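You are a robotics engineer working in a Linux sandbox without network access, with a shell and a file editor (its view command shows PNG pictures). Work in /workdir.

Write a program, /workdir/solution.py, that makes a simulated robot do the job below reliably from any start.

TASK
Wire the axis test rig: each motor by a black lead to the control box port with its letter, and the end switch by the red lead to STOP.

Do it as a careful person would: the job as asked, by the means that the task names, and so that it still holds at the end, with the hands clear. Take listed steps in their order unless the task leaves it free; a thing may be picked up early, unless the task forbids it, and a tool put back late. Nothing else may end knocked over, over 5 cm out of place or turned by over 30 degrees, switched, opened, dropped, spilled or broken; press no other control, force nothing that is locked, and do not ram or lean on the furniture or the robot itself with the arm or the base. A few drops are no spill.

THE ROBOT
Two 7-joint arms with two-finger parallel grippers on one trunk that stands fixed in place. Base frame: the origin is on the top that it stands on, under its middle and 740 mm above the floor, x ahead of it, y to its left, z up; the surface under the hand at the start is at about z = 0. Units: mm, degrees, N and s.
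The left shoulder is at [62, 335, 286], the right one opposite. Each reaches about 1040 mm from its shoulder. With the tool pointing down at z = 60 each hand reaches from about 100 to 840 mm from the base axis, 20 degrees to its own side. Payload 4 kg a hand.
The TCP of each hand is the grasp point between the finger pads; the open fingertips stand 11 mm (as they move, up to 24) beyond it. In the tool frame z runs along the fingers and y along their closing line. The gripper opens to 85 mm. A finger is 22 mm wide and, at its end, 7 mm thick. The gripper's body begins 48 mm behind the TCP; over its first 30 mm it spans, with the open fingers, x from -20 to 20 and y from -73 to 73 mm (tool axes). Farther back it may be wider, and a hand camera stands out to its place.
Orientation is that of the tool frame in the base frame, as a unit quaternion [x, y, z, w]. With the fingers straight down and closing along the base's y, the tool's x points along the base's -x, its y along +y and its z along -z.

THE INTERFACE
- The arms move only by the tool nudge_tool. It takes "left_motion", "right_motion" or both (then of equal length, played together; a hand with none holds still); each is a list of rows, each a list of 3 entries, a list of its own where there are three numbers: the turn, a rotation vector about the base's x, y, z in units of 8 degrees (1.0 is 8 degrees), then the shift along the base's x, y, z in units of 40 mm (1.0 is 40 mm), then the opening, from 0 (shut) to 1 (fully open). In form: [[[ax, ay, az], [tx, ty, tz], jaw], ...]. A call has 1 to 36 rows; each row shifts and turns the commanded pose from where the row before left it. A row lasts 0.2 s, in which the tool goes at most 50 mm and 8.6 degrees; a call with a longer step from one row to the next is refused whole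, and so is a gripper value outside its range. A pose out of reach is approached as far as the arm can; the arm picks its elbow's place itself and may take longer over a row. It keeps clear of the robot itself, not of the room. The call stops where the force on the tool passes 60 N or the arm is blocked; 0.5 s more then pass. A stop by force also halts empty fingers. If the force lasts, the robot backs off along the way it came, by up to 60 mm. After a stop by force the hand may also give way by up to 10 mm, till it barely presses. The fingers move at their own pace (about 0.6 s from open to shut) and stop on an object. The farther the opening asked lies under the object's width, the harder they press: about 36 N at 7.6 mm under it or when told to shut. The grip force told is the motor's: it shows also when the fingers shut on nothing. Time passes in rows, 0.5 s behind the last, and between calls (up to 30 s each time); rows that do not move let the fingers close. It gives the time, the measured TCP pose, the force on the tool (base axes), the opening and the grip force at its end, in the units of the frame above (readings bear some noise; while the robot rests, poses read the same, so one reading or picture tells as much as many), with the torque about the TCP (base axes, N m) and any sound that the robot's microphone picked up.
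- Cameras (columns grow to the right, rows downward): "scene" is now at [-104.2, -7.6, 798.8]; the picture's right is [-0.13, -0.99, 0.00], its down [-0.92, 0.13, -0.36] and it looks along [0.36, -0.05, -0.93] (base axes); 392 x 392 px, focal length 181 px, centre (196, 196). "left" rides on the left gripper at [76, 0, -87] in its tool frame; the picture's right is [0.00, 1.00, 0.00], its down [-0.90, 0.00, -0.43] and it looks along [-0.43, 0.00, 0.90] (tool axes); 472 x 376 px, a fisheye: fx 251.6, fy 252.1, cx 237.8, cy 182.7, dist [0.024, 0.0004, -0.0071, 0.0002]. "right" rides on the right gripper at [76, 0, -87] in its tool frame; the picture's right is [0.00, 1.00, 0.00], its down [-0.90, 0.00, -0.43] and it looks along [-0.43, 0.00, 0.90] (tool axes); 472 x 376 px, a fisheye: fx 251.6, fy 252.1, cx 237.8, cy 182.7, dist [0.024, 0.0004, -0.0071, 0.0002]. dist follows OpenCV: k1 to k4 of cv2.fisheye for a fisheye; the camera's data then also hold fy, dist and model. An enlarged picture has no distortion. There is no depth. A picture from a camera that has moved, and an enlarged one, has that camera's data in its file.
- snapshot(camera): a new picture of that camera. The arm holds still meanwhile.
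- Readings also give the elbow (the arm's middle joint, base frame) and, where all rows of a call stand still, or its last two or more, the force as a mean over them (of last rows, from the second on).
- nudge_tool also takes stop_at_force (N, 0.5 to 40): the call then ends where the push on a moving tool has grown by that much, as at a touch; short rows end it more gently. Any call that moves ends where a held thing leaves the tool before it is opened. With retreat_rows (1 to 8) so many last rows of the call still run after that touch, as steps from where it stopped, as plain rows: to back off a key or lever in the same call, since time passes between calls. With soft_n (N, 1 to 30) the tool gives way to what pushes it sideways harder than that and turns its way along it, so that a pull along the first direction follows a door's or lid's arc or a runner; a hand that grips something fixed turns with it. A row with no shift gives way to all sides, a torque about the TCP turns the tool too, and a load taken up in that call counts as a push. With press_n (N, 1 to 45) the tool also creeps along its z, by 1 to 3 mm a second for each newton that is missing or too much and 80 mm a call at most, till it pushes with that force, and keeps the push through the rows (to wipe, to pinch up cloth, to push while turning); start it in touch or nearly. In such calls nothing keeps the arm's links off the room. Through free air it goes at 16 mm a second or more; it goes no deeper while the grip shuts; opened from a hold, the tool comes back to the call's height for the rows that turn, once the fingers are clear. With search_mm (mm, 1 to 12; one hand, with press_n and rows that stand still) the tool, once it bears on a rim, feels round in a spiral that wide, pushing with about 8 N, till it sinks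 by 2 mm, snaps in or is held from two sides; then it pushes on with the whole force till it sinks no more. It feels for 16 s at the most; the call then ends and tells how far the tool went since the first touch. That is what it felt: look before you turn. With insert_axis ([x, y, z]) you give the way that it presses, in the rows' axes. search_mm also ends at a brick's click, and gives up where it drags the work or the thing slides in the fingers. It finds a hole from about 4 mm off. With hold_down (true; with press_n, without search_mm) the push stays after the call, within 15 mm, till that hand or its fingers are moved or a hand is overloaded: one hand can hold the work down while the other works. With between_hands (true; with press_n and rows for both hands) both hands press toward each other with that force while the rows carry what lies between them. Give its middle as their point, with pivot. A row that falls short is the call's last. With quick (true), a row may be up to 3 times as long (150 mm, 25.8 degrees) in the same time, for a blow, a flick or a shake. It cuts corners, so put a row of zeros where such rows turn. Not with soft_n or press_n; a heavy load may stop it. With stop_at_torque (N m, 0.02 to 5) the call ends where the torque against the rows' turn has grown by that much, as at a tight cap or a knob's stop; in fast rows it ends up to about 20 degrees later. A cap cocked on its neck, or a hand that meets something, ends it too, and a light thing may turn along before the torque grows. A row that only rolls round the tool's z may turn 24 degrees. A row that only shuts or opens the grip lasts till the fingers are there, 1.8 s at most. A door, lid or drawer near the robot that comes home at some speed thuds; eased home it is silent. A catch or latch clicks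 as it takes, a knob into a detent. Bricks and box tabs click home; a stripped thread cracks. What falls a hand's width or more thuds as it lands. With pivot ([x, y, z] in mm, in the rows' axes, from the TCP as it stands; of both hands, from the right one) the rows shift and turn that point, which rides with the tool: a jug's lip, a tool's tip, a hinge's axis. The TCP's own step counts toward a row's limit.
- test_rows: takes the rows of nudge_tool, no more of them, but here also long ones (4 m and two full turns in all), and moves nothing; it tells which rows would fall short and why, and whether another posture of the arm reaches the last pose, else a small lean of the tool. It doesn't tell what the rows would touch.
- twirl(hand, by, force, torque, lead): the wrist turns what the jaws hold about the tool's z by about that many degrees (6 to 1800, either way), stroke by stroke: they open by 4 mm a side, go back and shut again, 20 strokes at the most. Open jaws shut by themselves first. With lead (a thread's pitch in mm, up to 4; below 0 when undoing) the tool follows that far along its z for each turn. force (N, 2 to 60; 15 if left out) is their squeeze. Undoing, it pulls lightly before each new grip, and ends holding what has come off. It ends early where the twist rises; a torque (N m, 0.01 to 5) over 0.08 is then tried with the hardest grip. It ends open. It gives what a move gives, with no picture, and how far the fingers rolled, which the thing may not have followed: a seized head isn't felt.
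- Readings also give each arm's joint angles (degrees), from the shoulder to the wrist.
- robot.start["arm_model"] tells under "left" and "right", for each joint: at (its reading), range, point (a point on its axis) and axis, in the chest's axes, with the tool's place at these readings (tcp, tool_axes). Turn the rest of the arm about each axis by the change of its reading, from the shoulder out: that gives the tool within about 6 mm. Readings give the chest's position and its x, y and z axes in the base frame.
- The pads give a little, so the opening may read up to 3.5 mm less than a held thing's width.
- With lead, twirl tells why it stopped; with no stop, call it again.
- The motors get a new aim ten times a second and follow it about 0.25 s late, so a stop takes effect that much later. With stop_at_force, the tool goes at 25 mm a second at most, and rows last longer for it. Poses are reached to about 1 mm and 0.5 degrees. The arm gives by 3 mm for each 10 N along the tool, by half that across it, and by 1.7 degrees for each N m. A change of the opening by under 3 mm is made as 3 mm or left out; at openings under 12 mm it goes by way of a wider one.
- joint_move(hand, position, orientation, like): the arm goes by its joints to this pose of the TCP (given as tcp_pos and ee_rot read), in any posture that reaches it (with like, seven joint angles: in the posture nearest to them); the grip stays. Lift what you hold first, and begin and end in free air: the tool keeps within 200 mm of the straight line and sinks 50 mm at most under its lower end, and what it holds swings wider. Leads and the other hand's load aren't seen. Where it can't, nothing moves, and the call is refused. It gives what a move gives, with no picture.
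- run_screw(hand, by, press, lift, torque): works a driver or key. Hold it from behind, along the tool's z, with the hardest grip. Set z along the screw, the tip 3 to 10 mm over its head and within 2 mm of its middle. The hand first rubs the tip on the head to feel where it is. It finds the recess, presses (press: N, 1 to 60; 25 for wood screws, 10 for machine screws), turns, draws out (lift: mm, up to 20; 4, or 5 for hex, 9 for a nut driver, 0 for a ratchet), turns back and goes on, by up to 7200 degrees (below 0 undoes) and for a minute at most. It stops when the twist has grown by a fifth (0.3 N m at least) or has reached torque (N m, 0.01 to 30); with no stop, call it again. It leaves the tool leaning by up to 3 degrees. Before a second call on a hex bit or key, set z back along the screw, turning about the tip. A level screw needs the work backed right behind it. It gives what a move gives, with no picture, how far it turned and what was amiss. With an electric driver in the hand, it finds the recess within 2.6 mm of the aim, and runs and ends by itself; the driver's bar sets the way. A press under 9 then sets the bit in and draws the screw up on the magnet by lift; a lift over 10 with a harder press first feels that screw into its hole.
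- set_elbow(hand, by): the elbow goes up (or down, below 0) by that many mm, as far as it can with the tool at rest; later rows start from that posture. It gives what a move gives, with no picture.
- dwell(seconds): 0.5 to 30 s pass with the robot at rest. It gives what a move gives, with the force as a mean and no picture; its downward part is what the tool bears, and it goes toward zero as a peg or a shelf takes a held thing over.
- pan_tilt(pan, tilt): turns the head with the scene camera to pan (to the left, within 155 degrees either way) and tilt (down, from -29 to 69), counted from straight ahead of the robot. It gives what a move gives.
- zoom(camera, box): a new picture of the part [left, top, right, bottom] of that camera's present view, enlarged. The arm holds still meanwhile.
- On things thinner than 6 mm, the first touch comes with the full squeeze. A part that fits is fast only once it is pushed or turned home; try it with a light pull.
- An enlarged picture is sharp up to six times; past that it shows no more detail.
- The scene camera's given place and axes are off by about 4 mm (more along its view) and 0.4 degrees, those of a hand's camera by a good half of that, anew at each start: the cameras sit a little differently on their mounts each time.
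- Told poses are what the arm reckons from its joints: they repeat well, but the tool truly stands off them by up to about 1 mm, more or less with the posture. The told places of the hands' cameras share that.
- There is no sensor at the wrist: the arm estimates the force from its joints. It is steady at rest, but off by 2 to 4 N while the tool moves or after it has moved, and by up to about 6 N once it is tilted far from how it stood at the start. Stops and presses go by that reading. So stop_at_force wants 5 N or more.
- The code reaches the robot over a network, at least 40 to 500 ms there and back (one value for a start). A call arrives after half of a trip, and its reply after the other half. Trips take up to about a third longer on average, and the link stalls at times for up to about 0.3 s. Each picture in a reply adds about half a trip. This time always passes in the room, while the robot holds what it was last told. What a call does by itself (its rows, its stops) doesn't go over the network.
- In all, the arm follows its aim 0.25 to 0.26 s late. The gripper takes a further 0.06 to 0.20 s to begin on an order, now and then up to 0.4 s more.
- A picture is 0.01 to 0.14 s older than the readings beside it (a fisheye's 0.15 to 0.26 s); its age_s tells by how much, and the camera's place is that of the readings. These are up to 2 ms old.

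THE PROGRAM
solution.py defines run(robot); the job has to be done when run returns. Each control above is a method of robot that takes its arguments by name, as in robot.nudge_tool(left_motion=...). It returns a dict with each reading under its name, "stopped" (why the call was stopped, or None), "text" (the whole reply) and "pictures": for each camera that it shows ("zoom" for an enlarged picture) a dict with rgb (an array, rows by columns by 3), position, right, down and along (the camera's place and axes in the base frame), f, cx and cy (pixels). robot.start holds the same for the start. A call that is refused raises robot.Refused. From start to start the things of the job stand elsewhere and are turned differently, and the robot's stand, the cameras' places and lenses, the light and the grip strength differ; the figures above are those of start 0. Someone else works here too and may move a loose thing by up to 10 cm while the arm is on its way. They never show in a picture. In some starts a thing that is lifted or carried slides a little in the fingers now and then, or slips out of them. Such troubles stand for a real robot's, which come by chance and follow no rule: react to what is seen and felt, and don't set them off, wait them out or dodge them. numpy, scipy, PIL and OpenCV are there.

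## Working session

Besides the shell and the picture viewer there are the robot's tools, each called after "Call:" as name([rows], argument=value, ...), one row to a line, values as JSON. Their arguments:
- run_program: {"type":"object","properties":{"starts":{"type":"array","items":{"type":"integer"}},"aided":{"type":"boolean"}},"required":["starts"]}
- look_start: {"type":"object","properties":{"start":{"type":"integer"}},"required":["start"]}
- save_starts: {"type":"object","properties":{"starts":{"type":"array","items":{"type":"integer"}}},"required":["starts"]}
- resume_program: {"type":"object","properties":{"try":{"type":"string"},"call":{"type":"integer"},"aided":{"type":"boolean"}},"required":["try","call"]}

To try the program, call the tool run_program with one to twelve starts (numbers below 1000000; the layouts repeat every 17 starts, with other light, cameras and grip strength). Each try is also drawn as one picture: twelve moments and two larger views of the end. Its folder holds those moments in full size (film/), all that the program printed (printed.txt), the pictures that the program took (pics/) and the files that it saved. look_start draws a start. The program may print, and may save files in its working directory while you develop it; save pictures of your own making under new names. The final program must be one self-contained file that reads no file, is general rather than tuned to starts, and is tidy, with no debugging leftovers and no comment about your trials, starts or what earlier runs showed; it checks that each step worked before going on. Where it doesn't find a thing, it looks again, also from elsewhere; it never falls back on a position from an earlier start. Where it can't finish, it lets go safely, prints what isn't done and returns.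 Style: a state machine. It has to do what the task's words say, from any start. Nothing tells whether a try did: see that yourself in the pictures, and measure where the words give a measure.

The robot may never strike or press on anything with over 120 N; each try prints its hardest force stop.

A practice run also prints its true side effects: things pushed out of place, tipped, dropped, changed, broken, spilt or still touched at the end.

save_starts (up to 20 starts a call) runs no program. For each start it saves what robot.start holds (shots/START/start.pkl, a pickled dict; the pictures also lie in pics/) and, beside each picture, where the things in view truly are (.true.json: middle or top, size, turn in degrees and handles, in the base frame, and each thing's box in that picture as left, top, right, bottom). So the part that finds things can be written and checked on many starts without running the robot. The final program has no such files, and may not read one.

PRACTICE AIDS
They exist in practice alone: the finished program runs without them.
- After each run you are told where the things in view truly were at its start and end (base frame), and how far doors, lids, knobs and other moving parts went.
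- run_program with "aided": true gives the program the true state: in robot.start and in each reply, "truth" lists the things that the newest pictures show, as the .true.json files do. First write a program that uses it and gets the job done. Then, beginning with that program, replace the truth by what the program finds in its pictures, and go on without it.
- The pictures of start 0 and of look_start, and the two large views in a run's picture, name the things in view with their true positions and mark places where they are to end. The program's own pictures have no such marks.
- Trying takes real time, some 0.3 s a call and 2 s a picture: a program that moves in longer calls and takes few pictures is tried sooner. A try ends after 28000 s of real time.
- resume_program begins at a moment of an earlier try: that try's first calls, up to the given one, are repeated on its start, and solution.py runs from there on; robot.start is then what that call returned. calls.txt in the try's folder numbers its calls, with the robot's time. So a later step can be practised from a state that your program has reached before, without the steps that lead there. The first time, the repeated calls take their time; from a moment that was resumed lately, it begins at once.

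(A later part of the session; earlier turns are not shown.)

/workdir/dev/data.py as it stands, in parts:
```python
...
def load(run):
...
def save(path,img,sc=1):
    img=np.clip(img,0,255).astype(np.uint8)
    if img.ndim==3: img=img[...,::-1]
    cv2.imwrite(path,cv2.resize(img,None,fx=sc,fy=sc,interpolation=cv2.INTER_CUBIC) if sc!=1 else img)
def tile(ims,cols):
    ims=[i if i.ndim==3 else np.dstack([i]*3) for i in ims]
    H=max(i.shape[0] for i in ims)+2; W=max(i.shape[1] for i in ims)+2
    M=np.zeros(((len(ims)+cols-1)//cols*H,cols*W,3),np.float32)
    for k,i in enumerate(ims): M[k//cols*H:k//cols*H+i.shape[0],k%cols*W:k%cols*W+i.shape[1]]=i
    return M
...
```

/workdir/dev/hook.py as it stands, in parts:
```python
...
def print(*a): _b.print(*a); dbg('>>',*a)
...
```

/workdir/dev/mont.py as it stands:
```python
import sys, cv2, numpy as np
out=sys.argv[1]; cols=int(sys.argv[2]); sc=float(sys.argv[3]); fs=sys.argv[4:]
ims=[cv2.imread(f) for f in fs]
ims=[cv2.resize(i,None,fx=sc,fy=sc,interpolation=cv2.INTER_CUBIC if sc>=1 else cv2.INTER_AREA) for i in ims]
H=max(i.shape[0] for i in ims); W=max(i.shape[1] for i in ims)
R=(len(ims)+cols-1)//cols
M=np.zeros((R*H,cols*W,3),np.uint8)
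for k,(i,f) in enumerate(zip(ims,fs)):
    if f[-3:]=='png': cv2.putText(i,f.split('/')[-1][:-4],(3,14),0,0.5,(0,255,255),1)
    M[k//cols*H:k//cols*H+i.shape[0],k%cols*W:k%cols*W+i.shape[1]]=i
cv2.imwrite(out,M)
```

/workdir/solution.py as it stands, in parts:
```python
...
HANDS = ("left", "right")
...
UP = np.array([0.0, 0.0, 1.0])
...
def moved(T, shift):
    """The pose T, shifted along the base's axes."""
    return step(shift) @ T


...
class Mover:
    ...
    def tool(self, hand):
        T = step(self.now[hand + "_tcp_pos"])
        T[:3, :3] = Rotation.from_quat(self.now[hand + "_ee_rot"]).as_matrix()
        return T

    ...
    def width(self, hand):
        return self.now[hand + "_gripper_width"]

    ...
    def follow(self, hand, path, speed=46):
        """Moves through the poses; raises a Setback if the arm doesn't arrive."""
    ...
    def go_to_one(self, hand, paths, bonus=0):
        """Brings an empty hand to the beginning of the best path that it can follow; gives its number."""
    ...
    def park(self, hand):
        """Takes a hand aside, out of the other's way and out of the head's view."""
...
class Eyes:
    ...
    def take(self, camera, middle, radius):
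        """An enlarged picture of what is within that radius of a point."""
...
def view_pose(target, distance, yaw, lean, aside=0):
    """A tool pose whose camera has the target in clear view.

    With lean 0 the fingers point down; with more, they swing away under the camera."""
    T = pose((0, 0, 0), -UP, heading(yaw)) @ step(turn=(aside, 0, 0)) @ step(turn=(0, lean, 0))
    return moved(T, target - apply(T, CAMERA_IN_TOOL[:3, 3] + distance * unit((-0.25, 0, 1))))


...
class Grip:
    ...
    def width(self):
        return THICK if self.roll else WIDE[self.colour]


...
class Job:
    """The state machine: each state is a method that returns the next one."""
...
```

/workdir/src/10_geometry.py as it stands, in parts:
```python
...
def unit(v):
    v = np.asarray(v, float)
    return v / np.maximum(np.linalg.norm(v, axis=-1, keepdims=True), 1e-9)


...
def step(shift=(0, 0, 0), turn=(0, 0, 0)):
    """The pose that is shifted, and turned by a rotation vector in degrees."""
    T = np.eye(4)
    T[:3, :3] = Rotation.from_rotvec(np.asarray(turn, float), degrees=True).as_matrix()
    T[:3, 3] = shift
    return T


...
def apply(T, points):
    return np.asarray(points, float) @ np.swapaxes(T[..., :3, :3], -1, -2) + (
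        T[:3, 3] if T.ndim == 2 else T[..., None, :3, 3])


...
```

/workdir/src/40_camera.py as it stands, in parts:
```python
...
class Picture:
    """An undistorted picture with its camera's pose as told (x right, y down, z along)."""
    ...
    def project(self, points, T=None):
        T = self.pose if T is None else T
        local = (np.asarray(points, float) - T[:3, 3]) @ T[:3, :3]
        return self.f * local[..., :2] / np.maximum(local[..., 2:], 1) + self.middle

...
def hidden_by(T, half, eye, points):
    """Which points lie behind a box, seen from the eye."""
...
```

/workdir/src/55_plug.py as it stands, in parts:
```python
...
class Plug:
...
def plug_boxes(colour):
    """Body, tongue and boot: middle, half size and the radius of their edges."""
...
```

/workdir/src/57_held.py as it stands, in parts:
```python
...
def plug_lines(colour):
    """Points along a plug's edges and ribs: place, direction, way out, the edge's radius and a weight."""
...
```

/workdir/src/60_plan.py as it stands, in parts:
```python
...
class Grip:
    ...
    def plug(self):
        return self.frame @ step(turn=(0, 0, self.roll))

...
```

```bash
cd /workdir; for s in 4 5; do echo == $s; grep -n -B22 -A5 '>> release' runs/015_start$s/debug.txt | cut -c1-250 | tail -29; done; echo; grep -n -B8 -A4 '>> hand_over' runs/015_start10/debug.txt | cut -c1-250
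```

```text
== 4
217-FIT held ('left',) 0.5638227374444548 [ 0.  -0.1  0.2] [-5.   1.4 -1.5]
218-  #163 zoom left
219-SLOT [-0.8  0.3 -0. ]
220-STATE insert
221-  #164 nudge l  t285.3 p[161.3, -29.8, 114.2] F[0.4, 1.1, 1.2] w10.8 q[50, 29, -28, 114, 13, 42, 99] 
222-  #165 nudge l  t286.4 p[160.8, -30.2, 115.7] F[-0.3, -0.2, 1.0] w10.8 q[50, 29, -28, 114, 13, 43, 98] 
223-  #166 nudge l  t287.6 p[160.9, -29.6, 113.8] F[-0.2, 0.3, 0.6] w10.8 q[50, 29, -28, 114, 12, 42, 100] 
224-  #167 dwell r  t289.0 p[380.5, -499.7, 339.6] F[-0.5, 0.4, -0.8] w85.2 q[16, 9, 52, 94, -7, 81, -53] 
225-  #168 nudge l {'stop_at_force': 6} t290.6 p[160.9, -30.4, 110.0] F[0.7, 2.2, 1.9] w10.8 q[50, 29, -28, 114, 13, 41, 99] ["stopped in row 3 (left hand): the force on the tool changed by as much as was asked; the commanded pose now lies on the row
226-  #169 nudge l {'press_n': 15} t293.5 p[161.0, -30.3, 110.0] F[-0.3, 3.6, 13.4] w10.8 q[50, 29, -28, 114, 13, 41, 99] 
227-PUSH 15 7.24511000702006 False
228-  #170 nudge l {'press_n': 25} t296.4 p[161.2, -30.4, 109.9] F[-0.6, 6.0, 23.0] w10.8 q[50, 30, -28, 114, 13, 41, 99] 
229-PUSH 25 7.145110007020065 False
230-  #171 nudge l {'press_n': 35} t299.3 p[161.9, -30.7, 109.2] F[0.3, 8.4, 34.5] w11.2 q[50, 30, -28, 114, 13, 41, 99] 
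231-PUSH 35 6.445110007020062 False
232-  #172 nudge l {'press_n': 45} t302.2 p[166.5, -30.6, 92.8] F[5.5, 9.9, 41.3] w10.8 q[52, 31, -26, 115, 15, 38, 97] 
233-PUSH 45 -9.954889992979943 False
234-  #173 nudge l  t303.4 p[165.5, -29.8, 93.6] F[6.8, 4.0, 14.4] w10.8 q[51, 31, -27, 115, 15, 38, 97] 
235-  #174 nudge l  t304.5 p[165.5, -29.8, 93.6] F[7.0, 1.8, 4.7] w10.8 q[51, 31, -27, 115, 15, 38, 97] 
236-STATE release
237-  #175 nudge l  t306.4 p[165.4, -29.7, 93.6] F[-0.1, 0.6, -0.7] w27.9 q[51, 31, -27, 115, 15, 38, 97] 
238-  #176 nudge l  t308.1 p[165.7, -29.4, 152.0] F[0.0, 0.8, -0.3] w27.9 q[47, 25, -31, 111, 11, 49, 100] 
239:>> release: the left arm did not arrive (out of reach)
240-STATE recover
241-  #177 nudge l  t309.2 p[165.5, -29.5, 151.7] F[-0.2, 0.9, -0.6] w27.9 q[47, 25, -31, 111, 11, 49, 100] 
242-  #178 nudge l  t311.0 p[170.2, -29.7, 212.1] F[-0.2, 2.0, 0.3] w27.9 q[44, 20, -34, 105, 7, 60, 104] 
243->> recover: the left arm did not arrive (out of reach)
244-STATE recover
== 5
217-  #162 zoom left
218-FIT held ('left',) 0.6094692847368475 [-0.2 -0.4  0.1] [ 0.7 -0.1  1.5]
219-  #163 zoom left
220-SLOT [-0.3  0.2  0. ]
221-STATE insert
222-  #164 nudge l  t246.5 p[178.4, 12.0, 114.8] F[-0.4, 1.9, -0.1] w16.0 q[77, 21, 11, 123, -9, 37, 19] 
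223-  #165 nudge l  t247.5 p[177.6, 12.0, 113.0] F[0.1, 1.4, -0.2] w16.0 q[77, 22, 11, 122, -9, 37, 19] 
224-  #166 nudge l  t248.4 p[178.6, 11.6, 112.9] F[0.0, 1.3, -0.6] w16.0 q[77, 22, 11, 122, -9, 38, 18] 
225-  #167 dwell r  t249.7 p[380.3, -499.0, 339.7] F[-1.3, -0.9, -3.0] w85.3 q[-8, 7, 23, 93, -3, 80, -103] 
226-  #168 nudge l {'stop_at_force': 6} t251.1 p[178.2, 12.4, 108.5] F[-0.2, 0.7, 0.4] w16.0 q[77, 22, 11, 123, -9, 36, 18] ["stopped in row 3 (left hand): the force on the tool changed by as much as was asked; the commanded pose now lies on the row'
227-  #169 nudge l {'press_n': 15} t253.8 p[178.4, 12.5, 106.3] F[-1.3, 4.1, 14.6] w16.0 q[77, 23, 11, 123, -9, 36, 19] 
228-PUSH 15 4.980199969772926 False
229-  #170 nudge l {'press_n': 25} t256.6 p[178.6, 12.0, 101.0] F[-2.1, 5.7, 24.9] w16.0 q[77, 23, 11, 123, -9, 34, 19] ['heard: snap']
230-PUSH 25 -0.3198000302270714 True
231-  #171 nudge l  t257.5 p[178.6, 12.0, 101.0] F[-0.4, 2.2, 8.2] w16.0 q[77, 23, 11, 123, -9, 34, 18] 
232-  #172 nudge l  t258.4 p[178.6, 12.0, 101.0] F[0.3, 0.6, 0.3] w16.0 q[77, 23, 11, 123, -9, 34, 18] 
233-STATE release
234-  #173 nudge l  t259.6 p[178.6, 12.0, 100.9] F[0.6, 0.7, -0.4] w28.0 q[76, 23, 10, 123, -9, 34, 19] 
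235-  #174 nudge l  t260.9 p[178.5, 12.2, 160.0] F[-1.3, 0.4, -4.6] w27.6 q[78, 16, 11, 119, -6, 46, 16] 
236-  #175 dwell r  t262.2 p[380.3, -499.0, 339.7] F[-1.4, -1.0, -3.0] w85.3 q[-8, 7, 23, 93, -3, 80, -103] 
237-  #176 zoom left
238-  #177 nudge l  t264.1 p[178.6, 12.9, 234.8] F[0.2, 0.6, -20.3] w26.7 q[76, 9, 11, 111, -5, 60, 16] 
239:>> release: the left arm did not arrive (out of reach)
240-STATE recover
241-  #178 nudge l  t265.0 p[178.7, 12.4, 234.8] F[0.1, 0.6, -19.5] w26.7 q[76, 9, 11, 111, -6, 61, 16] 
242-  #179 nudge l  t266.6 p[180.2, 13.0, 293.9] F[0.3, 1.7, -21.9] w26.7 q[76, 6, 11, 103, -4, 72, 14] 
243->> recover: the left arm did not arrive (out of reach)
244-STATE recover

622-  #450 nudge r  t802.2 p[357.8, -68.6, 229.7] F[-1.7, 4.1, 1.1] w11.2 q[83, 14, 7, 134, 74, 49, -136] 
623-  #451 nudge l  t803.5 p[400.2, -68.5, 223.2] F[-1.0, 0.3, -1.0] w33.6 q[25, 60, -40, 44, 6, 106, -54] 
624-  #452 nudge l  t805.2 p[438.3, -67.8, 243.4] F[1.1, 1.0, -1.7] w33.6 q[29, 63, -31, 27, 1, 117, -50] 
625-  #453 dwell r  t806.6 p[357.9, -68.9, 229.6] F[-2.7, 4.4, 1.6] w10.8 q[83, 14, 7, 134, 74, 49, -136] 
626-  #454 zoom right
627-  #455 zoom left
628-FIT held ('right', 'left') 0.6641449355525129 [ 0.8 -0.2  1.4] [ 3.5 -0.4 -0.4]
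629-  #456 nudge l  t810.5 p[444.2, -67.2, 253.4] F[0.5, 0.1, -2.4] w33.6 q[28, 64, -39, 26, 8, 118, -52] ['left hand out of reach, approached as far as the arm can: row 1 (row 1: joint 6 at its end (1 is at the shoulder); short by 30.0 mm and 2.0 de
630:>> hand_over: the left arm did not arrive (out of reach)
631-STATE recover
632-  #457 nudge l  t811.6 p[444.2, -67.3, 253.4] F[0.5, 0.1, -2.4] w33.6 q[28, 64, -39, 26, 8, 118, -52] 
633-  #458 nudge l  t812.7 p[445.1, -66.3, 256.7] F[0.9, 1.4, -2.9] w33.6 q[29, 62, -32, 26, 2, 118, -50] ['left hand out of reach, approached as far as the arm can: row 1 (row 1: joint 6 at its end (1 is at the shoulder); short by 17.0 mm and 0.0 de
634->> recover: the left arm did not arrive (out of reach)
```

```bash
cd /workdir; for s in 4 7 3 5 10 13; do echo == $s; grep -E '^(PUSH|SLOT|BOX|FIT held)' runs/015_start$s/debug.txt | sed -E 's/([0-9]\.[0-9]{2})[0-9]+/\1/g; s/FIT held//; s/\(array//g' | tr '\n' ';' | sed 's/BOX/\nBOX/g' | cut -c1-400; echo; done
```

```text
== 4

BOX ([-2. , -0.5]), np.float64(0.24)); ('right', 'left') 0.68 [-0.7 -0.2 -0.5] [ 1.1 -3.5 -0.1]; ('right', 'left') 0.66 [-0.5 -0.9  0.9] [-0.4 -0.7  0. ]; ('right',) 0.60 [ 0.4 -0.1  0.3] [-0.   0.3  0. ];SLOT [0.  0.5 0. ];PUSH 15 -0.56 True;
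BOX ([-2. , -0.5]), np.float64(0.24)); ('left', 'right') 0.60 [ 1.  -0.8  1.5] [-3.4 -1.   1. ]; ('left', 'right') 0.61 [0.8 0.3 0.4] [ 0.1 -1.2 -0.2]; ('left',) 0.56 [ 0.  -0.1  0.2] [-5.   1.4 -1.5];SLOT [-0.8  0.3 -0. ];PUSH 15 7.24 False;PUSH 25 7.14 False;PUSH 35 6.44 False;PUSH 45 -9.95 False;

== 7

BOX ([-2.7,  0.2]), np.float64(0.04)); ('right', 'left') 0.65 [-0.   0.7 -0.5] [-0.9  0.4 -0.4]; ('right', 'left') 0.65 [-0.3  0.5  1.3] [-0.2  0.4  0.3]; ('right',) 0.45 [-0.  -0.7  0. ] [-0.5 -1.5 -0.6];SLOT [-0.2 -0.1  0. ];PUSH 15 10.37 False;PUSH 25 9.07 False;PUSH 35 0.57 False;
BOX ([3.2, 5.4]), np.float64(4.04));
BOX ([-2.7,  0.1]), np.float64(0.05));
BOX ([-2.7,  0.1]), np.float64(0.05)); ('left', 'right') 0.63 [-0.2 -0.4 -0.2] [ 1.2 -0.4 -0.3];
BOX ([-2.7,  0.1]), np.float64(0.05)); ('right', 'left') 0.64 [-1.4 -1.3 -0.5] [-1.2 -4.9 -0.3]; ('right', 'left') 0.66 [-1.3 -0.8  0. ] [ 0.1 -1.2 -0.3]; ('right',) 0.55 [0.5 1.  0.4] [-0.5 -3.3  0.1];SLOT [-0.1  0.3  0. ];PUSH 15 0.09 True;
BOX ([-2.7,  0.1]), np.float64(0.05)); ('right', 'left') 0.63 [1.2 0.  1.5] [-0.6 -0.3  0.2]; ('right', 'left') 0.65 [-0.3 -0.   1. ] [-0.2 -0.1  0.3]; ('right',) 0.61 [-0.4 -0.5 -0.1] [-0.6  3.2 -0.3];SLOT [-0.3 -0.5  0. ];PUSH 15 6.93 False;PUSH 25 4.33 False;PUSH 35 3.03 False;PUSH 45 -9.26 True;
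BOX ([-2.7,  0.1]), np.float64(0.05));
BOX ([-2.1, -1.3]), np.float64(-0.94));
BOX ([-2.7,  0.1]), np.float64(0.05));
BOX ([-2.7,  0.1]), np.float64(0.05));
BOX ([-2.7,  0.1]), np.float64(0.05));

== 3

BOX ([-2.5, -2.2]), np.float64(-0.66)); ('right', 'left') 0.64 [-1.4  1.3  0.9] [-0.  -0.3  0.1]; ('right', 'left') 0.65 [0.5 0.5 0.6] [-0.3 -0.2  0. ]; ('right',) 0.61 [ 0.7 -0.   0.4] [ 0.3 -0.2  1.2];SLOT [ 0.2  0.6 -0. ];PUSH 15 7.46 False;PUSH 25 1.26 True;
BOX ([-2.5, -2.2]), np.float64(-0.66));
BOX ([-2.5, -2.2]), np.float64(-0.66));
BOX ([-2.5, -2.2]), np.float64(-0.66));
BOX ([-2.5, -2.2]), np.float64(-0.66));
BOX ([-2.5, -2.2]), np.float64(-0.66)); ('left', 'right') 0.64 [-1.5  2.6 -1. ] [-1.7 -0.9  1.4]; ('left', 'right') 0.64 [-1.5  0.9 -0. ] [ 0.3 -0.9 -0.7]; ('left',) 0.57 [ 0.   0.7 -0.2] [4.4 1.1 2. ];SLOT [-0.1 -0.5 -0. ];PUSH 15 6.93 False;PUSH 25 6.83 False;PUSH 35 6.83 False;PUSH 45 5.73 False;PUSH 45 1.43 False;
BOX ([-2.5, -2.2]), np.float64(-0.66)); ('right', 'left') 0.64 [-0.6  1.5 -1.6] [-0.6  0.4 -0.3]; ('right', 'left') 0.65 [ 0.7  0.7 -0.1] [-0.8 -0.1  0.3]; ('right',) 0.62 [ 0.7 -0.2  0.4] [ 0.1 -0.6  0.7];SLOT [ 0.2  0.4 -0. ];PUSH 15 8.87 False;PUSH 25 5.87 False;PUSH 35 1.07 True;
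BOX ([-3. ,  1.1]), np.float64(0.33)); ('right', 'left') 0.68 [-0.7  0.5 -1.6] [-0.7 -0.7  1.8]; ('right', 'left') 0.65 [0.4 0.7 0.6] [0.3 0.5 0. ]; ('right',) 0.61 [ 0.3 -0.4  0.1] [ 0.4 -0.6  1.4];SLOT [0.6 0.6 0. ];PUSH 15 4.97 False;PUSH 25 0.37 True;
BOX ([-2.5, -2.2]), np.float64(-0.66)); ('right', 'left') 0.63 [-1.2  1.1  1.7] [ 0.1 -0.7 -0.6]; ('right', 'left') 0.66 [0.8 0.7 0.8] [-2.  -0.  -0.3]; ('right',) 0.56 [ 0.4 -1.4  0.4] [ 0.3 -2.1 -0.5];SLOT [0.7 0.1 0. ];PUSH 15 3.04 False;PUSH 25 1.04 True;
BOX ([-2.5, -2.2]), np.float64(-0.66));
BOX ([-2.5, -2.2]), np.float64(-0.66));

== 5

BOX ([-1.9, -2. ]), np.float64(-0.64)); ('right', 'left') 0.64 [ 0.5 -1.  -0.2] [ 1.3  1.2 -1.3]; ('right', 'left') 0.66 [-0.1 -0.9  1. ] [-1.2  0.3 -0.4]; ('right',) 0.61 [0.6 0.4 0.4] [0.2 0.1 0.1];SLOT [0.2 0.7 0. ];PUSH 15 4.13 False;PUSH 25 -0.96 True;
BOX ([-1.9, -2. ]), np.float64(-0.64)); ('left', 'right') 0.62 [-0.   1.2  1. ] [ 1.8 -0.6 -0.5]; ('left', 'right') 0.62 [-0.7  1.1  0.5] [0.6 0.3 0.4]; ('left',) 0.60 [-0.2 -0.4  0.1] [ 0.7 -0.1  1.5];SLOT [-0.3  0.2  0. ];PUSH 15 4.98 False;PUSH 25 -0.31 True;

== 10

BOX ([-2.1, -1.6]), np.float64(-1.03)); ('right', 'left') 0.62 [-1.1 -0.5  0.7] [ 0.5  1.5 -0.1]; ('right', 'left') 0.63 [-0.2  0.8  0.3] [-0.5 -0.3  1. ]; ('right',) 0.64 [ 0.7 -1.1  0.4] [ 0.4 -0.7  1.1];SLOT [-0.1 -0.2  0. ];PUSH 15 5.05 False;PUSH 25 0.95 False;
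BOX ([-2.1, -1.6]), np.float64(-1.03)); ('left', 'right') 0.62 [-1.1  1.1 -0.4] [-2.6  0.9 -0.3]; ('left', 'right') 0.63 [-0.3  0.1  0.7] [ 1.1 -0.4 -1.8]; ('left',) 0.61 [-1.1  0.2 -0.1] [ 4.9  0.5 -0. ];SLOT [ 0.5 -0.6  0. ];PUSH 15 4.72 False;PUSH 25 2.52 False;PUSH 35 1.52 False;PUSH 45 1.32 False;
BOX ([-2.1, -1.6]), np.float64(-1.03)); ('right', 'left') 0.64 [-0.2 -0.3 -0.5] [ 1.1  2.5 -1. ]; ('right', 'left') 0.62 [0.1 0.5 1.2] [-0.7 -0.2  0.1]; ('right',) 0.60 [ 0.4 -0.7  0.2] [ 0.8 -2.9  1.1];SLOT [-0.1 -0.3  0. ];PUSH 15 7.05 False;PUSH 25 6.85 False;PUSH 35 2.45 False;PUSH 45 -5.74 False;
BOX ([-2.1, -1.6]), np.float64(-1.03));
BOX ([-2.6, -0.3]), np.float64(-0.03)); ('right', 'left') 0.65 [-1.1  0.2 -1.8] [ 0.6 -1.3 -0.2]; ('right', 'left') 0.66 [-0.4  0.8  0.2] [ 0.2 -0.3  1.5]; ('right',) 0.60 [ 0.  -0.8 -0.1] [-0.3  1.8  1.5];SLOT [-0.6  0.1 -0. ];PUSH 15 5.90 False;PUSH 25 5.80 False;PUSH 35 5.70 False;PUSH 45 -2.39 True;
BOX ([-2.1, -3.6]), np.float64(-1.03)); ('right', 'left') 0.62 [-0.9 -0.3  0.1] [ 0.6  1.8 -0.6]; ('right', 'left') 0.63 [-0.2  1.   0.8] [0.5 0.1 0.2]; ('right',) 0.60 [ 0.6 -0.5  0.5] [-0.3  0.4  0.3];SLOT [-0.2  0.6  0. ];PUSH 15 0.04 True;
BOX ([-2.1, -1.6]), np.float64(-1.03)); ('right', 'left') 0.59 [ 0.8  1.2 -2.5] [-5.7  0.5  0.4]; ('right', 'left') 0.66 [ 0.8 -0.2  1.4] [ 3.5 -0.4 -0.4];

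== 13

BOX ([-2.6, -2.1]), np.float64(-0.47)); ('right', 'left') 0.67 [-1.  -0.4 -0.9] [ 0.8 -1.1 -1.2]; ('right', 'left') 0.68 [ 0.4 -0.4  0.6] [ 0.6 -0.5 -0.2]; ('right',) 0.61 [-0.1 -0.1 -0.1] [-0.  -2.1 -1.2];SLOT [ 0.4  0.2 -0. ];PUSH 15 7.95 False;PUSH 25 0.45 True;
BOX ([-2.6, -0.1]), np.float64(-0.47)); ('left', 'right') 0.62 [0.7 0.7 1.1] [-1.   0.1 -0.5]; ('left', 'right') 0.63 [1.2 0.6 1.2] [ 1.8 -1.1  0.7]; ('left',) 0.54 [-1.1  0.2  0. ] [-2.3  1.7 -1.6];SLOT [-0.9 -0.  -0. ];PUSH 15 7.08 False;PUSH 25 6.98 False;PUSH 35 6.68 False;PUSH 45 -3.21 False;
```

```bash
cd /workdir; python - <<'E'
import pickle
F=pickle.load(open('runs/015_start5/fits.pkl','rb'))
for t in F[3][5]: print(str(t)[:330])
E
ls runs/015_start5/film runs/015_start5/pics | tail -30 | tr '\n' ' '; python dev/mont.py dev/a.png 7 1 runs/015_start5/v*.jpg
```

```text
{'name': 'black motor lead', 'centre': [281.0, -58.0, 88.0], 'corners': [[263.0, 33.0, 114.0], [256.0, -101.0, 97.0], [356.0, -89.0, 16.0], [263.0, 33.0, 114.0]], 'top_z': 136.0}
{'name': 'motor plug', 'centre': [371.0, -93.0, 9.0], 'size': [11.0, 16.0, 37.0], 'yaw': -14.0, 'tilt': 66, 'foot_top_z': [-3.0, 22.0]}
{'name': 'motor plug', 'centre': [262.0, 33.0, 96.0], 'size': [11.0, 16.0, 37.0], 'yaw': -81.0, 'tilt': 2, 'foot_top_z': [78.0, 115.0]}
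{'name': 'black motor lead', 'centre': [577.0, 97.0, 16.0], 'corners': [[520.0, 154.0, 6.0], [608.0, 38.0, 18.0], [615.0, 43.0, 35.0], [556.0, 172.0, 6.0]], 'top_z': 44.0}
{'name': 'motor plug', 'centre': [512.0, 170.0, 6.0], 'size': [11.0, 16.0, 37.0], 'yaw': -142.0, 'tilt': 90, 'foot_top_z': [0.0, 11.0]}
{'name': 'motor plug', 'centre': [548.0, 188.0, 6.0], 'size': [11.0, 16.0, 37.0], 'yaw': 150.0, 'tilt': 90, 'foot_top_z': [0.0, 11.0]}
{'name': 'black motor lead', 'centre': [20.0, -217.0, 7.0], 'corners': [[-42.0, -217.0, 2.0], [-33.0, -245.0, 8.0], [99.0, -215.0, 6.0], [81.0, -179.0, 6.0]], 'top_z': 12.0}
{'name': 'motor plug', 'centre': [97.0, -171.0, 6.0], 'size': [11.0, 16.0, 37.0], 'yaw': 86.0, 'tilt': 90, 'foot_top_z': [0.0, 11.0]}
{'name': 'motor plug', 'centre': [115.0, -208.0, 6.0], 'size': [11.0, 16.0, 37.0], 'yaw': 1.0, 'tilt': 90, 'foot_top_z': [0.0, 11.0]}
{'name': 'red switch lead', 'centre': [396.0, 142.0, 4.0], 'corners': [[352.0, 210.0, 6.0], [401.0, 77.0, 3.0], [433.0, 88.0, 7.0], [390.0, 223.0, 6.0]], 'top_z': 7.0}
{'name': 'switch plug', 'centre': [347.0, 227.0, 6.0], 'size': [11.0, 13.0, 37.0], 'yaw': -167.0, 'tilt': 90, 'foot_top_z': [0.0, 11.0]}
{'name': 'switch plug', 'centre': [385.0, 240.0, 6.0], 'size': [11.0, 13.0, 37.0], 'yaw': 177.0, 'tilt': 90, 'foot_top_z': [0.0, 11.0]}
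{'name': 'axis test rig', 'centre': [189.0, 51.0, 34.0], 'size': [300.0, 190.0, 68.0], 'yaw': -80.0, 'tilt': 0, 'foot_top_z': [0.0, 68.0]}
{'name': 'yellow towel', 'centre': [247.0, 506.0, 19.0], 'corners': [[108.0, 563.0, 15.0], [124.0, 407.0, 4.0], [342.0, 463.0, 27.0], [350.0, 561.0, 19.0]], 'top_z': 61.0, 'own_corners': [[304.0, 453.0, 1.0], [344.0, 527.0, 1.0], [125.0, 539.0, 1.0], [177.0, 376.0, 1.0]], 'lies_open': 0.27}
{'name': 'orange terminal plug', 'centre': [312.0, 666.0, 18.0], 'size': [15.0, 12.0, 22.0], 'yaw': -90.0, 'tilt': 0, 'foot_top_z': [7.0, 29.0]}
{'name': 'memory stick', 'centre': [268.0, 666.0, 28.0], 'size': [17.0, 8.0, 43.0], 'yaw': -90.0, 'tilt': 0, 'foot_top_z': [7.0, 50.0]}
140_zoom.json 140_zoom.png 141_zoom.json 141_zoom.png 142_zoom.json 142_zoom.png 143_zoom.json 143_zoom.png 144_zoom.json 144_zoom.png 149_zoom.json 149_zoom.png 152_zoom.json 152_zoom.png 159_zoom.json 159_zoom.png 173_zoom.json 173_zoom.png 174_zoom.json 174_zoom.png 181_zoom.json 181_zoom.png 182_zoom.json 182_zoom.png 192_zoom.json 192_zoom.png 193_zoom.json 193_zoom.png 207_zoom.json 207_zoom.png 
```

View /workdir/dev/a.png

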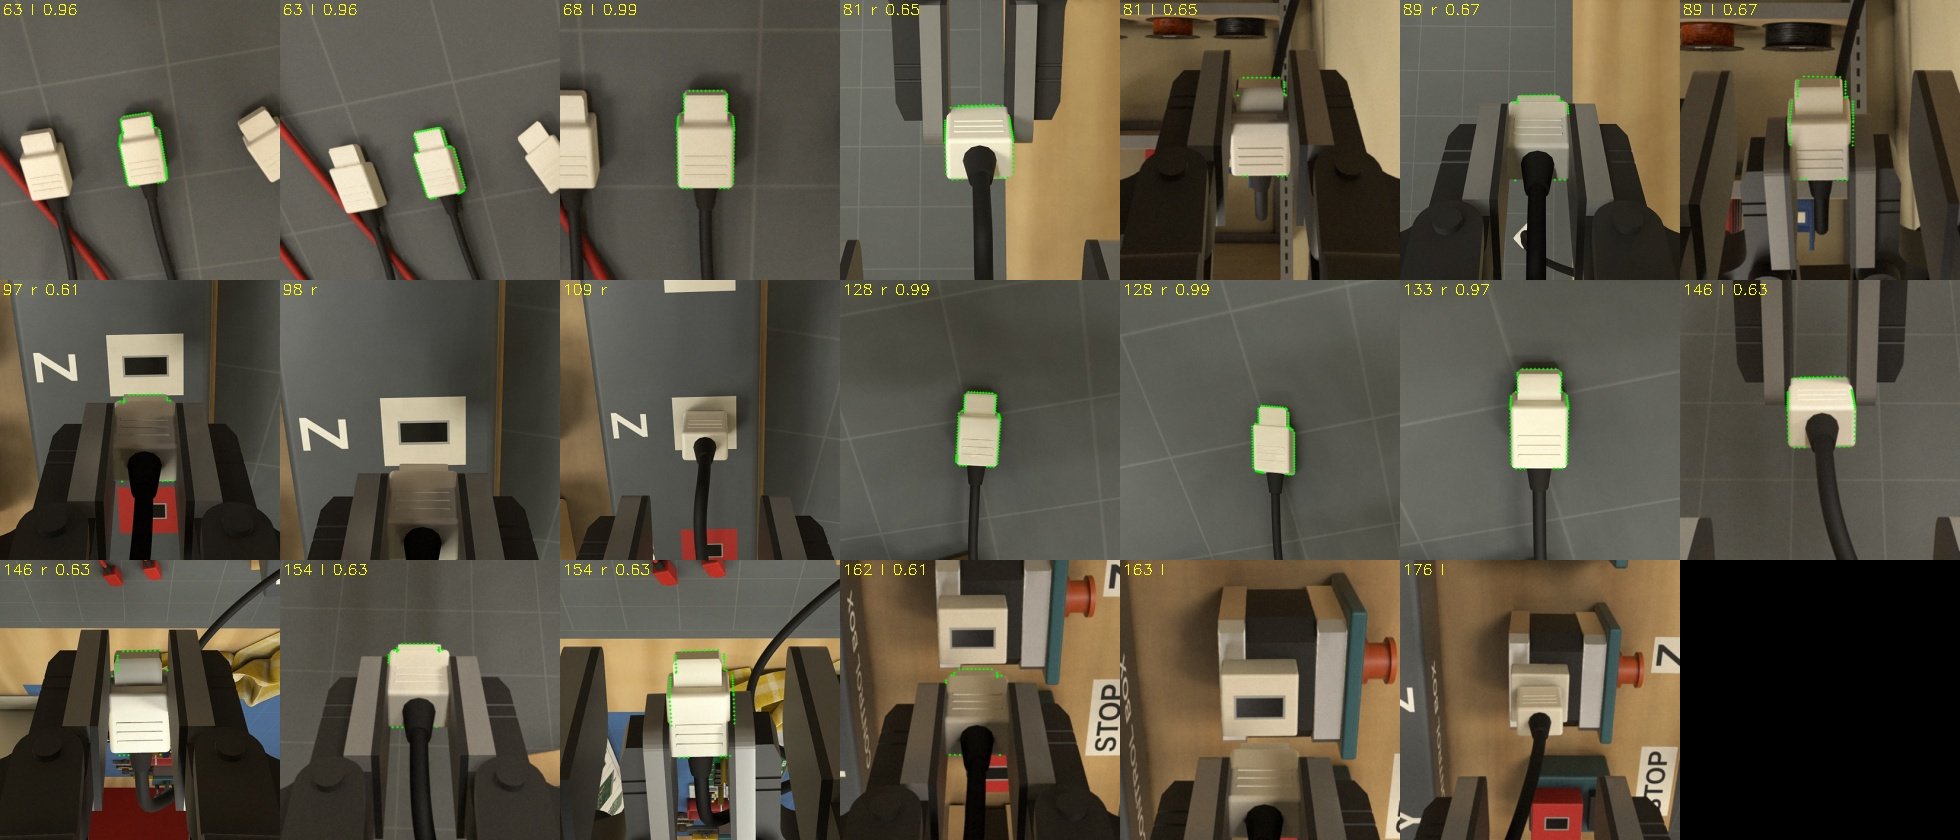

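View /workdir/runs/015_start5/film.png

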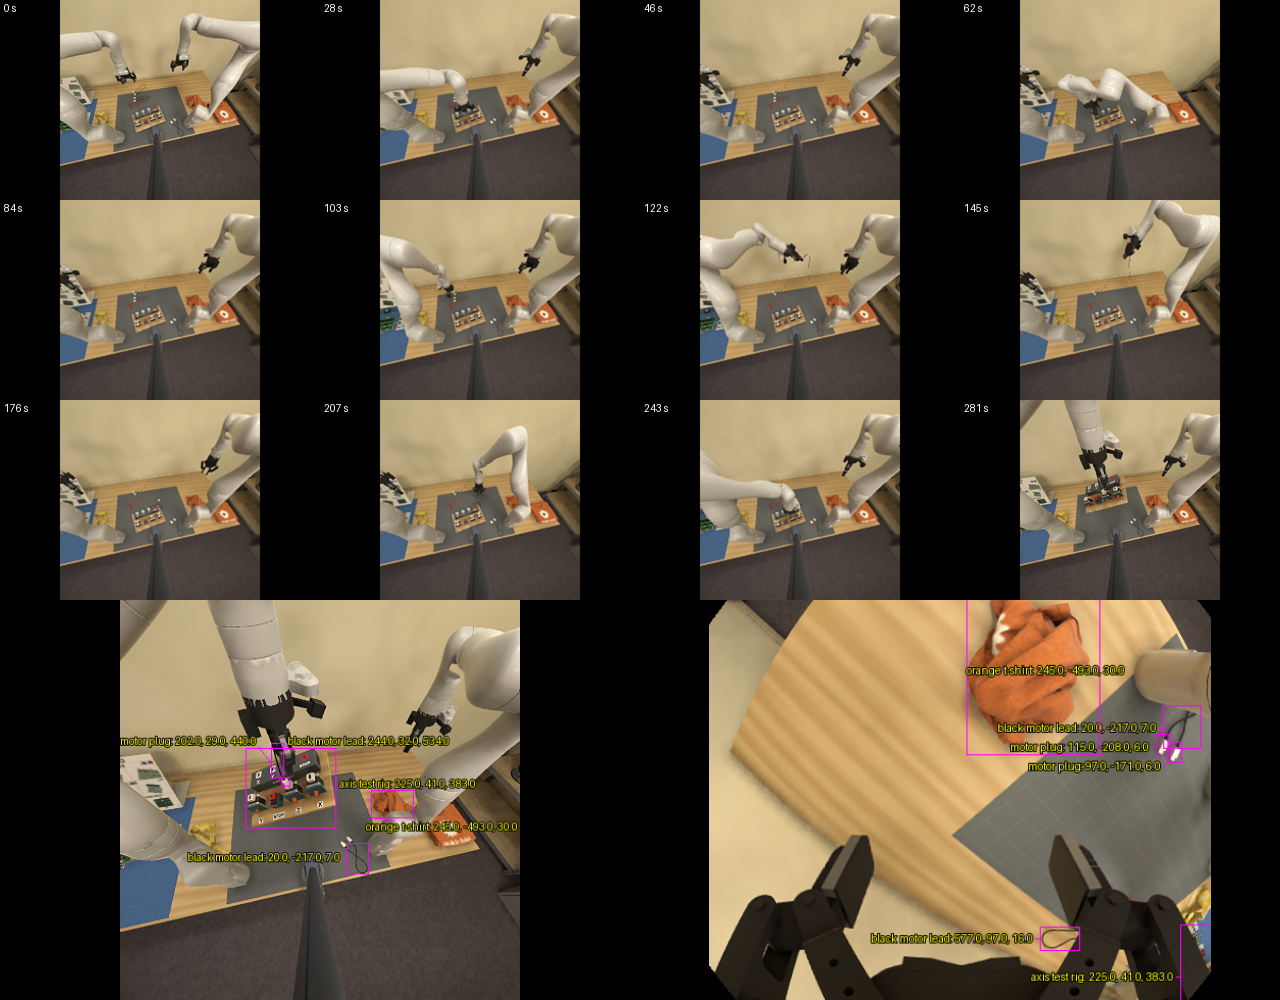

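```bash
cd /workdir; sed -n '172,180p' runs/015_start5/calls.txt | cut -c1-150; python - <<'E'
import pickle,json
start,log=pickle.load(open('runs/015_start5/log.pkl','rb'))
json.dump(start['arm_model'],open('dev/arm5.json','w'))
E
cat > dev/probe.sh <<'E'
#!/bin/bash
# probe.sh run file : build a solution for resume_program that runs the given snippet with job ready
cd /workdir
python - "$1" "$2" <<'P'
import pickle,sys,glob
start,log=pickle.load(open(f'runs/{sys.argv[1]}/log.pkl','rb'))
lens={c:{k:(v if k!='rgb' else None) for k,v in p.items() if k in('position','right','down','along','f','cx','cy','model','dist','rgb')} for c,p in start['pictures'].items()}
lens={c:{k:(list(map(float,v)) if hasattr(v,'__len__') and not isinstance(v,str) else v) for k,v in p.items()} for c,p in lens.items()}
src=''.join(open(f).read() for f in sorted(glob.glob('src/*.py')))
src+=f'''
_ARM={start['arm_model']!r}
_LENS={lens!r}
def run(robot):
    robot.start['arm_model']=_ARM
    for c in _LENS: _LENS[c]['rgb']=np.zeros((392,392,3) if c=='scene' else (376,472,3))
    robot.start['pictures']=_LENS
    job=Job(robot); mover=job.mover; eyes=job.eyes
    for h in HANDS: mover.jaw[h]=min(1,mover.width(h)/85) if mover.now[h+'_gripper_force']<10 else 0
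    probe(job,mover,eyes)
'''+open(sys.argv[2]).read()+open('dev/hook.py').read()
open('solution.py','w').write(src)
P
E
chmod +x dev/probe.sh
cat > dev/s1.py <<'E'
def probe(job,mover,eyes):
    def look(yaws):
        p=mover.tool('left')[:3,3]
        for yaw in yaws:
            T=view_pose(p,170,yaw,62)
            try: mover.go_to_one('right',np.array([view_pose(p,170,yaw+d,l) for d in (0,-15,15) for l in (70,55,45)])[:,None],-np.arange(9)*.1)
            except Setback as e: print(e); continue
            eyes.take('right',p,90)
        eyes.take('scene',p,90)
    look([270,200])
    mover.park('right')
    mover.follow('left',[moved(mover.aim['left'],60*UP)],speed=10)
    look([270,200])
E
dev/probe.sh 015_start5 dev/s1.py
```

```text
172 258.4 s nudge_tool
173 259.6 s nudge_tool
174 260.9 s nudge_tool
175 262.2 s dwell
176 262.4 s zoom
177 264.1 s nudge_tool
178 265.0 s nudge_tool
179 266.6 s nudge_tool
180 267.5 s nudge_tool
```

Call:
resume_program(try="015_start5", call=174, aided=true)

```text
start 5: the program ran to its end; ended at 290 s after 10 calls; force stops 0; side effects: rig lead x is still touched; picture: runs/016_start5/film.png
truly, at the start (base frame, mm): black motor lead middle [437.0, 81.0, 12.0]; motor plug middle [420.0, 176.0, 6.0], turned 41.0 degrees; motor plug middle [460.0, 176.0, 6.0], turned 15.0 degrees; black motor lead middle [577.0, 97.0, 16.0]; motor plug middle [512.0, 170.0, 6.0], turned -142.0 degrees; motor plug middle [548.0, 188.0, 6.0], turned 150.0 degrees; black motor lead middle [20.0, -217.0, 7.0]; motor plug middle [97.0, -171.0, 6.0], turned 86.0 degrees; motor plug middle [115.0, -208.0, 6.0], turned 1.0 degrees; red switch lead middle [396.0, 142.0, 4.0]; switch plug middle [347.0, 227.0, 6.0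], turned -167.0 degrees; switch plug middle [385.0, 240.0, 6.0], turned 178.0 degrees; axis test rig middle [189.0, 51.0, 34.0], turned -80.0 degrees; orange t-shirt middle [245.0, -493.0, 30.0], its own corners (two of the hem, then the upper outer ends) [[266.0, -416.0, 2.0], [216.0, -482.0, 5.0], [159.0, -481.0, 1.0], [334.0, -438.0, 1.0]], the middle of its top edge [220.0, -591.0, 9.0], 18% lying open
truly, at the end (base frame, mm): black motor lead middle [232.0, 32.0, 217.0]; motor plug middle [185.0, 19.0, 126.0], turned -82.0 degrees; motor plug middle [269.0, 32.0, 113.0], turned -82.0 degrees; black motor lead middle [577.0, 97.0, 16.0]; motor plug middle [512.0, 170.0, 6.0], turned -142.0 degrees; motor plug middle [548.0, 188.0, 6.0], turned 150.0 degrees; black motor lead middle [20.0, -217.0, 7.0]; motor plug middle [97.0, -171.0, 6.0], turned 86.0 degrees; motor plug middle [115.0, -208.0, 6.0], turned 1.0 degrees; red switch lead middle [396.0, 142.0, 4.0]; switch plug middle [347.0, 227.0, 6.0], turned -167.0 degrees; switch plug middle [385.0, 240.0, 6.0], turned 177.0 degrees; axis test rig middle [199.0, 44.0, 73.0], turned -82.0 degrees; orange t-shirt middle [245.0, -493.0, 30.0], its own corners (two of the hem, then the upper outer ends) [[266.0, -416.0, 2.0], [216.0, -482.0, 5.0], [159.0, -481.0, 1.0], [334.0, -438.0, 1.0]], the middle of its top edge [220.0, -591.0, 9.0], 18% lying open
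the right arm has no posture for this
Traceback (most recent call last):
  File "solution.py", line 1724, in run
    try: _run(rec)
         ~~~~^^^^^
  File "solution.py", line 1658, in run
    probe(job,mover,eyes)
    ~~~~~^^^^^^^^^^^^^^^^
  File "solution.py", line 1670, in probe
    mover.follow('left',[moved(mover.aim['left'],60*UP)],speed=10)
    ~~~~~~~~~~~~^^^^^^^^^^^^^^^^^^^^^^^^^^^^^^^^^^^^^^^^^^^^^^^^^^
  File "solution.py", line 302, in follow
    raise Setback(f"the {hand} arm did not arrive ({self.now['stopped'] or 'out of reach'})")
<run_path>.Setback: the left arm did not arrive (out of reach)

cpu 0.3 calls 10
```

```bash
cd /workdir; ls runs/016_start5/pics; python dev/mont.py dev/a.png 3 1.3 runs/016_start5/pics/*zoom.png
```

```text
213_zoom.json
213_zoom.png
214_zoom.json
214_zoom.png
```

View /workdir/dev/a.png

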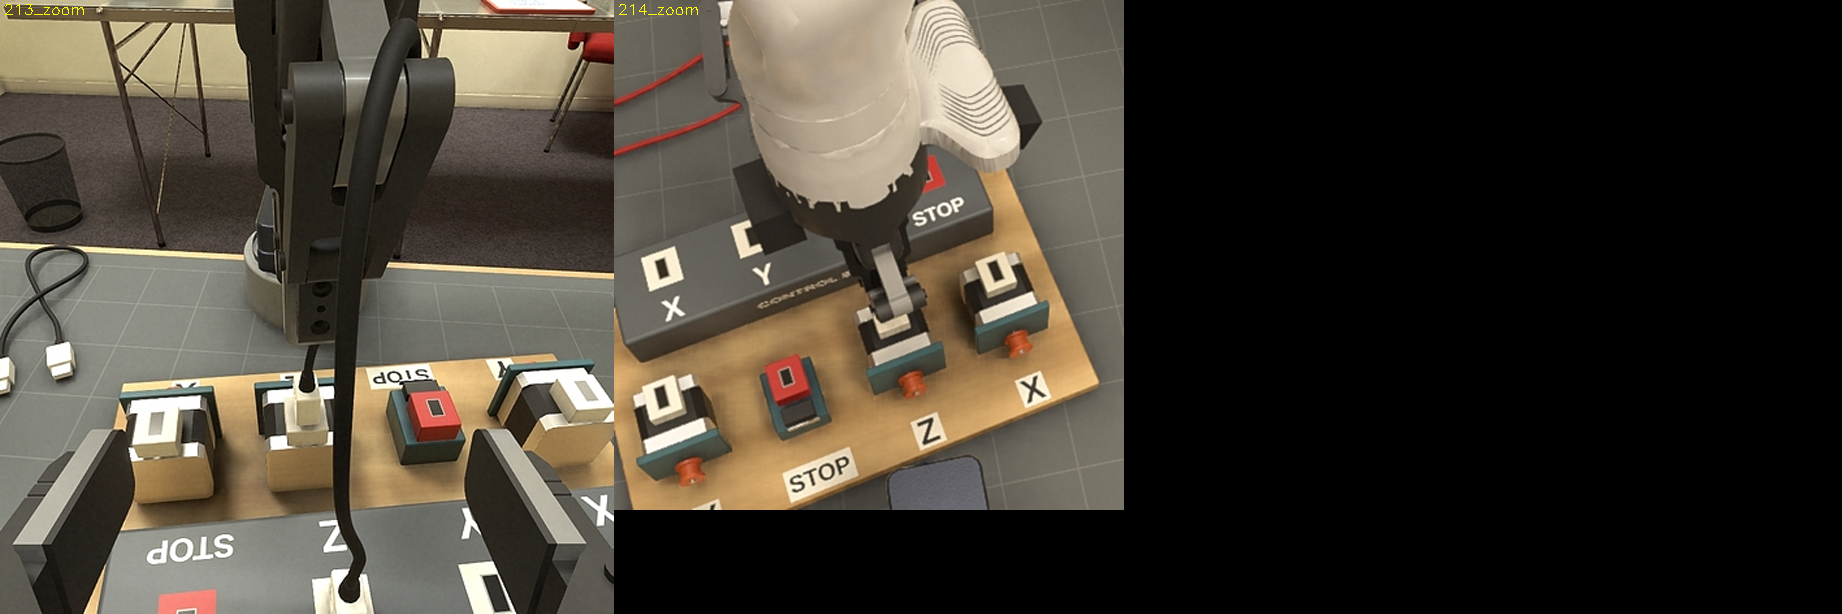

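```bash
cd /workdir; cat >> dev/data.py <<'E'
def load_fits(run,name='fit_held'):
    out=[]
    for nm,n,ps,args,res,truth in pickle.load(open(f'/workdir/runs/{run}/fits.pkl','rb')):
        if nm!=name: continue
        pics=[]
        for d in ps:
            p=Picture.__new__(Picture); p.camera=d['camera']; p.fixes={p.camera:np.eye(4)}; p.rgb=d['rgb'].astype(np.float32); p.told=d['pose']; p.f=d['f']; p.middle=d['middle']; p.fingers=d['fingers']; p.n=n; pics.append(p)
        out.append((n,pics,args,Plug(*res),truth))
    return out
def true_plug(truth,plug):
    c=apply(plug.pose,(0,0,-10.5)); ts=[t for t in truth if t['name'].endswith('plug')]
    return min(ts,key=lambda t:norm(t['centre']-c)) if ts else None
def wire(p,plug,size=270,label=''):
    c=p.project(apply(plug.pose,(0,0,-9))); r=p.f*19/norm(plug.middle-p.eye); s=size/2/r
    M=np.array([[s,0,size/2-s*c[0]],[0,s,size/2-s*c[1]]])
    im=cv2.warpAffine((np.sqrt(np.clip(p.rgb,0,255)/255)*255).astype(np.uint8),M,(size,size),flags=cv2.INTER_CUBIC)
    spots,along,out,radius,weight=plug_lines(plug.colour)[:5]
    eye=apply(inv(plug.pose),p.eye); normal=unit(np.cross(along,spots-eye))
    points=spots+radius*normal*np.clip((normal*out).sum(-1,keepdims=True),-1,1)
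    hid=np.any([hidden_by(step(m),h-r_/4-(r_==0)*np.array([.7,.7,0]),eye,spots+(radius+.15)*out) for m,h,r_ in plug_boxes(plug.colour)],axis=0)
    for u in p.project(apply(plug.pose,points[~hid])): cv2.circle(im,tuple(np.round((M@np.r_[u,1])*16).astype(int)),18,(0,255,0),-1,cv2.LINE_AA,4)
    cv2.putText(im,label,(2,12),0,.45,(255,255,0),1)
    return im
E
cat > dev/t8.py <<'E'
exec(open('/workdir/dev/data.py').read())
ims=[]
for run,sel in (('015_start4',(3,4,5)),('015_start13',(3,4,5)),('015_start3',(12,13,14)),('015_start10',(0,1,2)),('015_start7',(0,1,2))):
    F=load_fits(run)
    for k in sel:
        n,ps,a,r,t=F[k]
        ims+=[wire(p,r,300,f'{run[9:]}:{n} {r.score:.2f}') for p in ps]
save('dev/a.png',tile(ims,5))
E
python dev/t8.py
```

```text
(no output)
```

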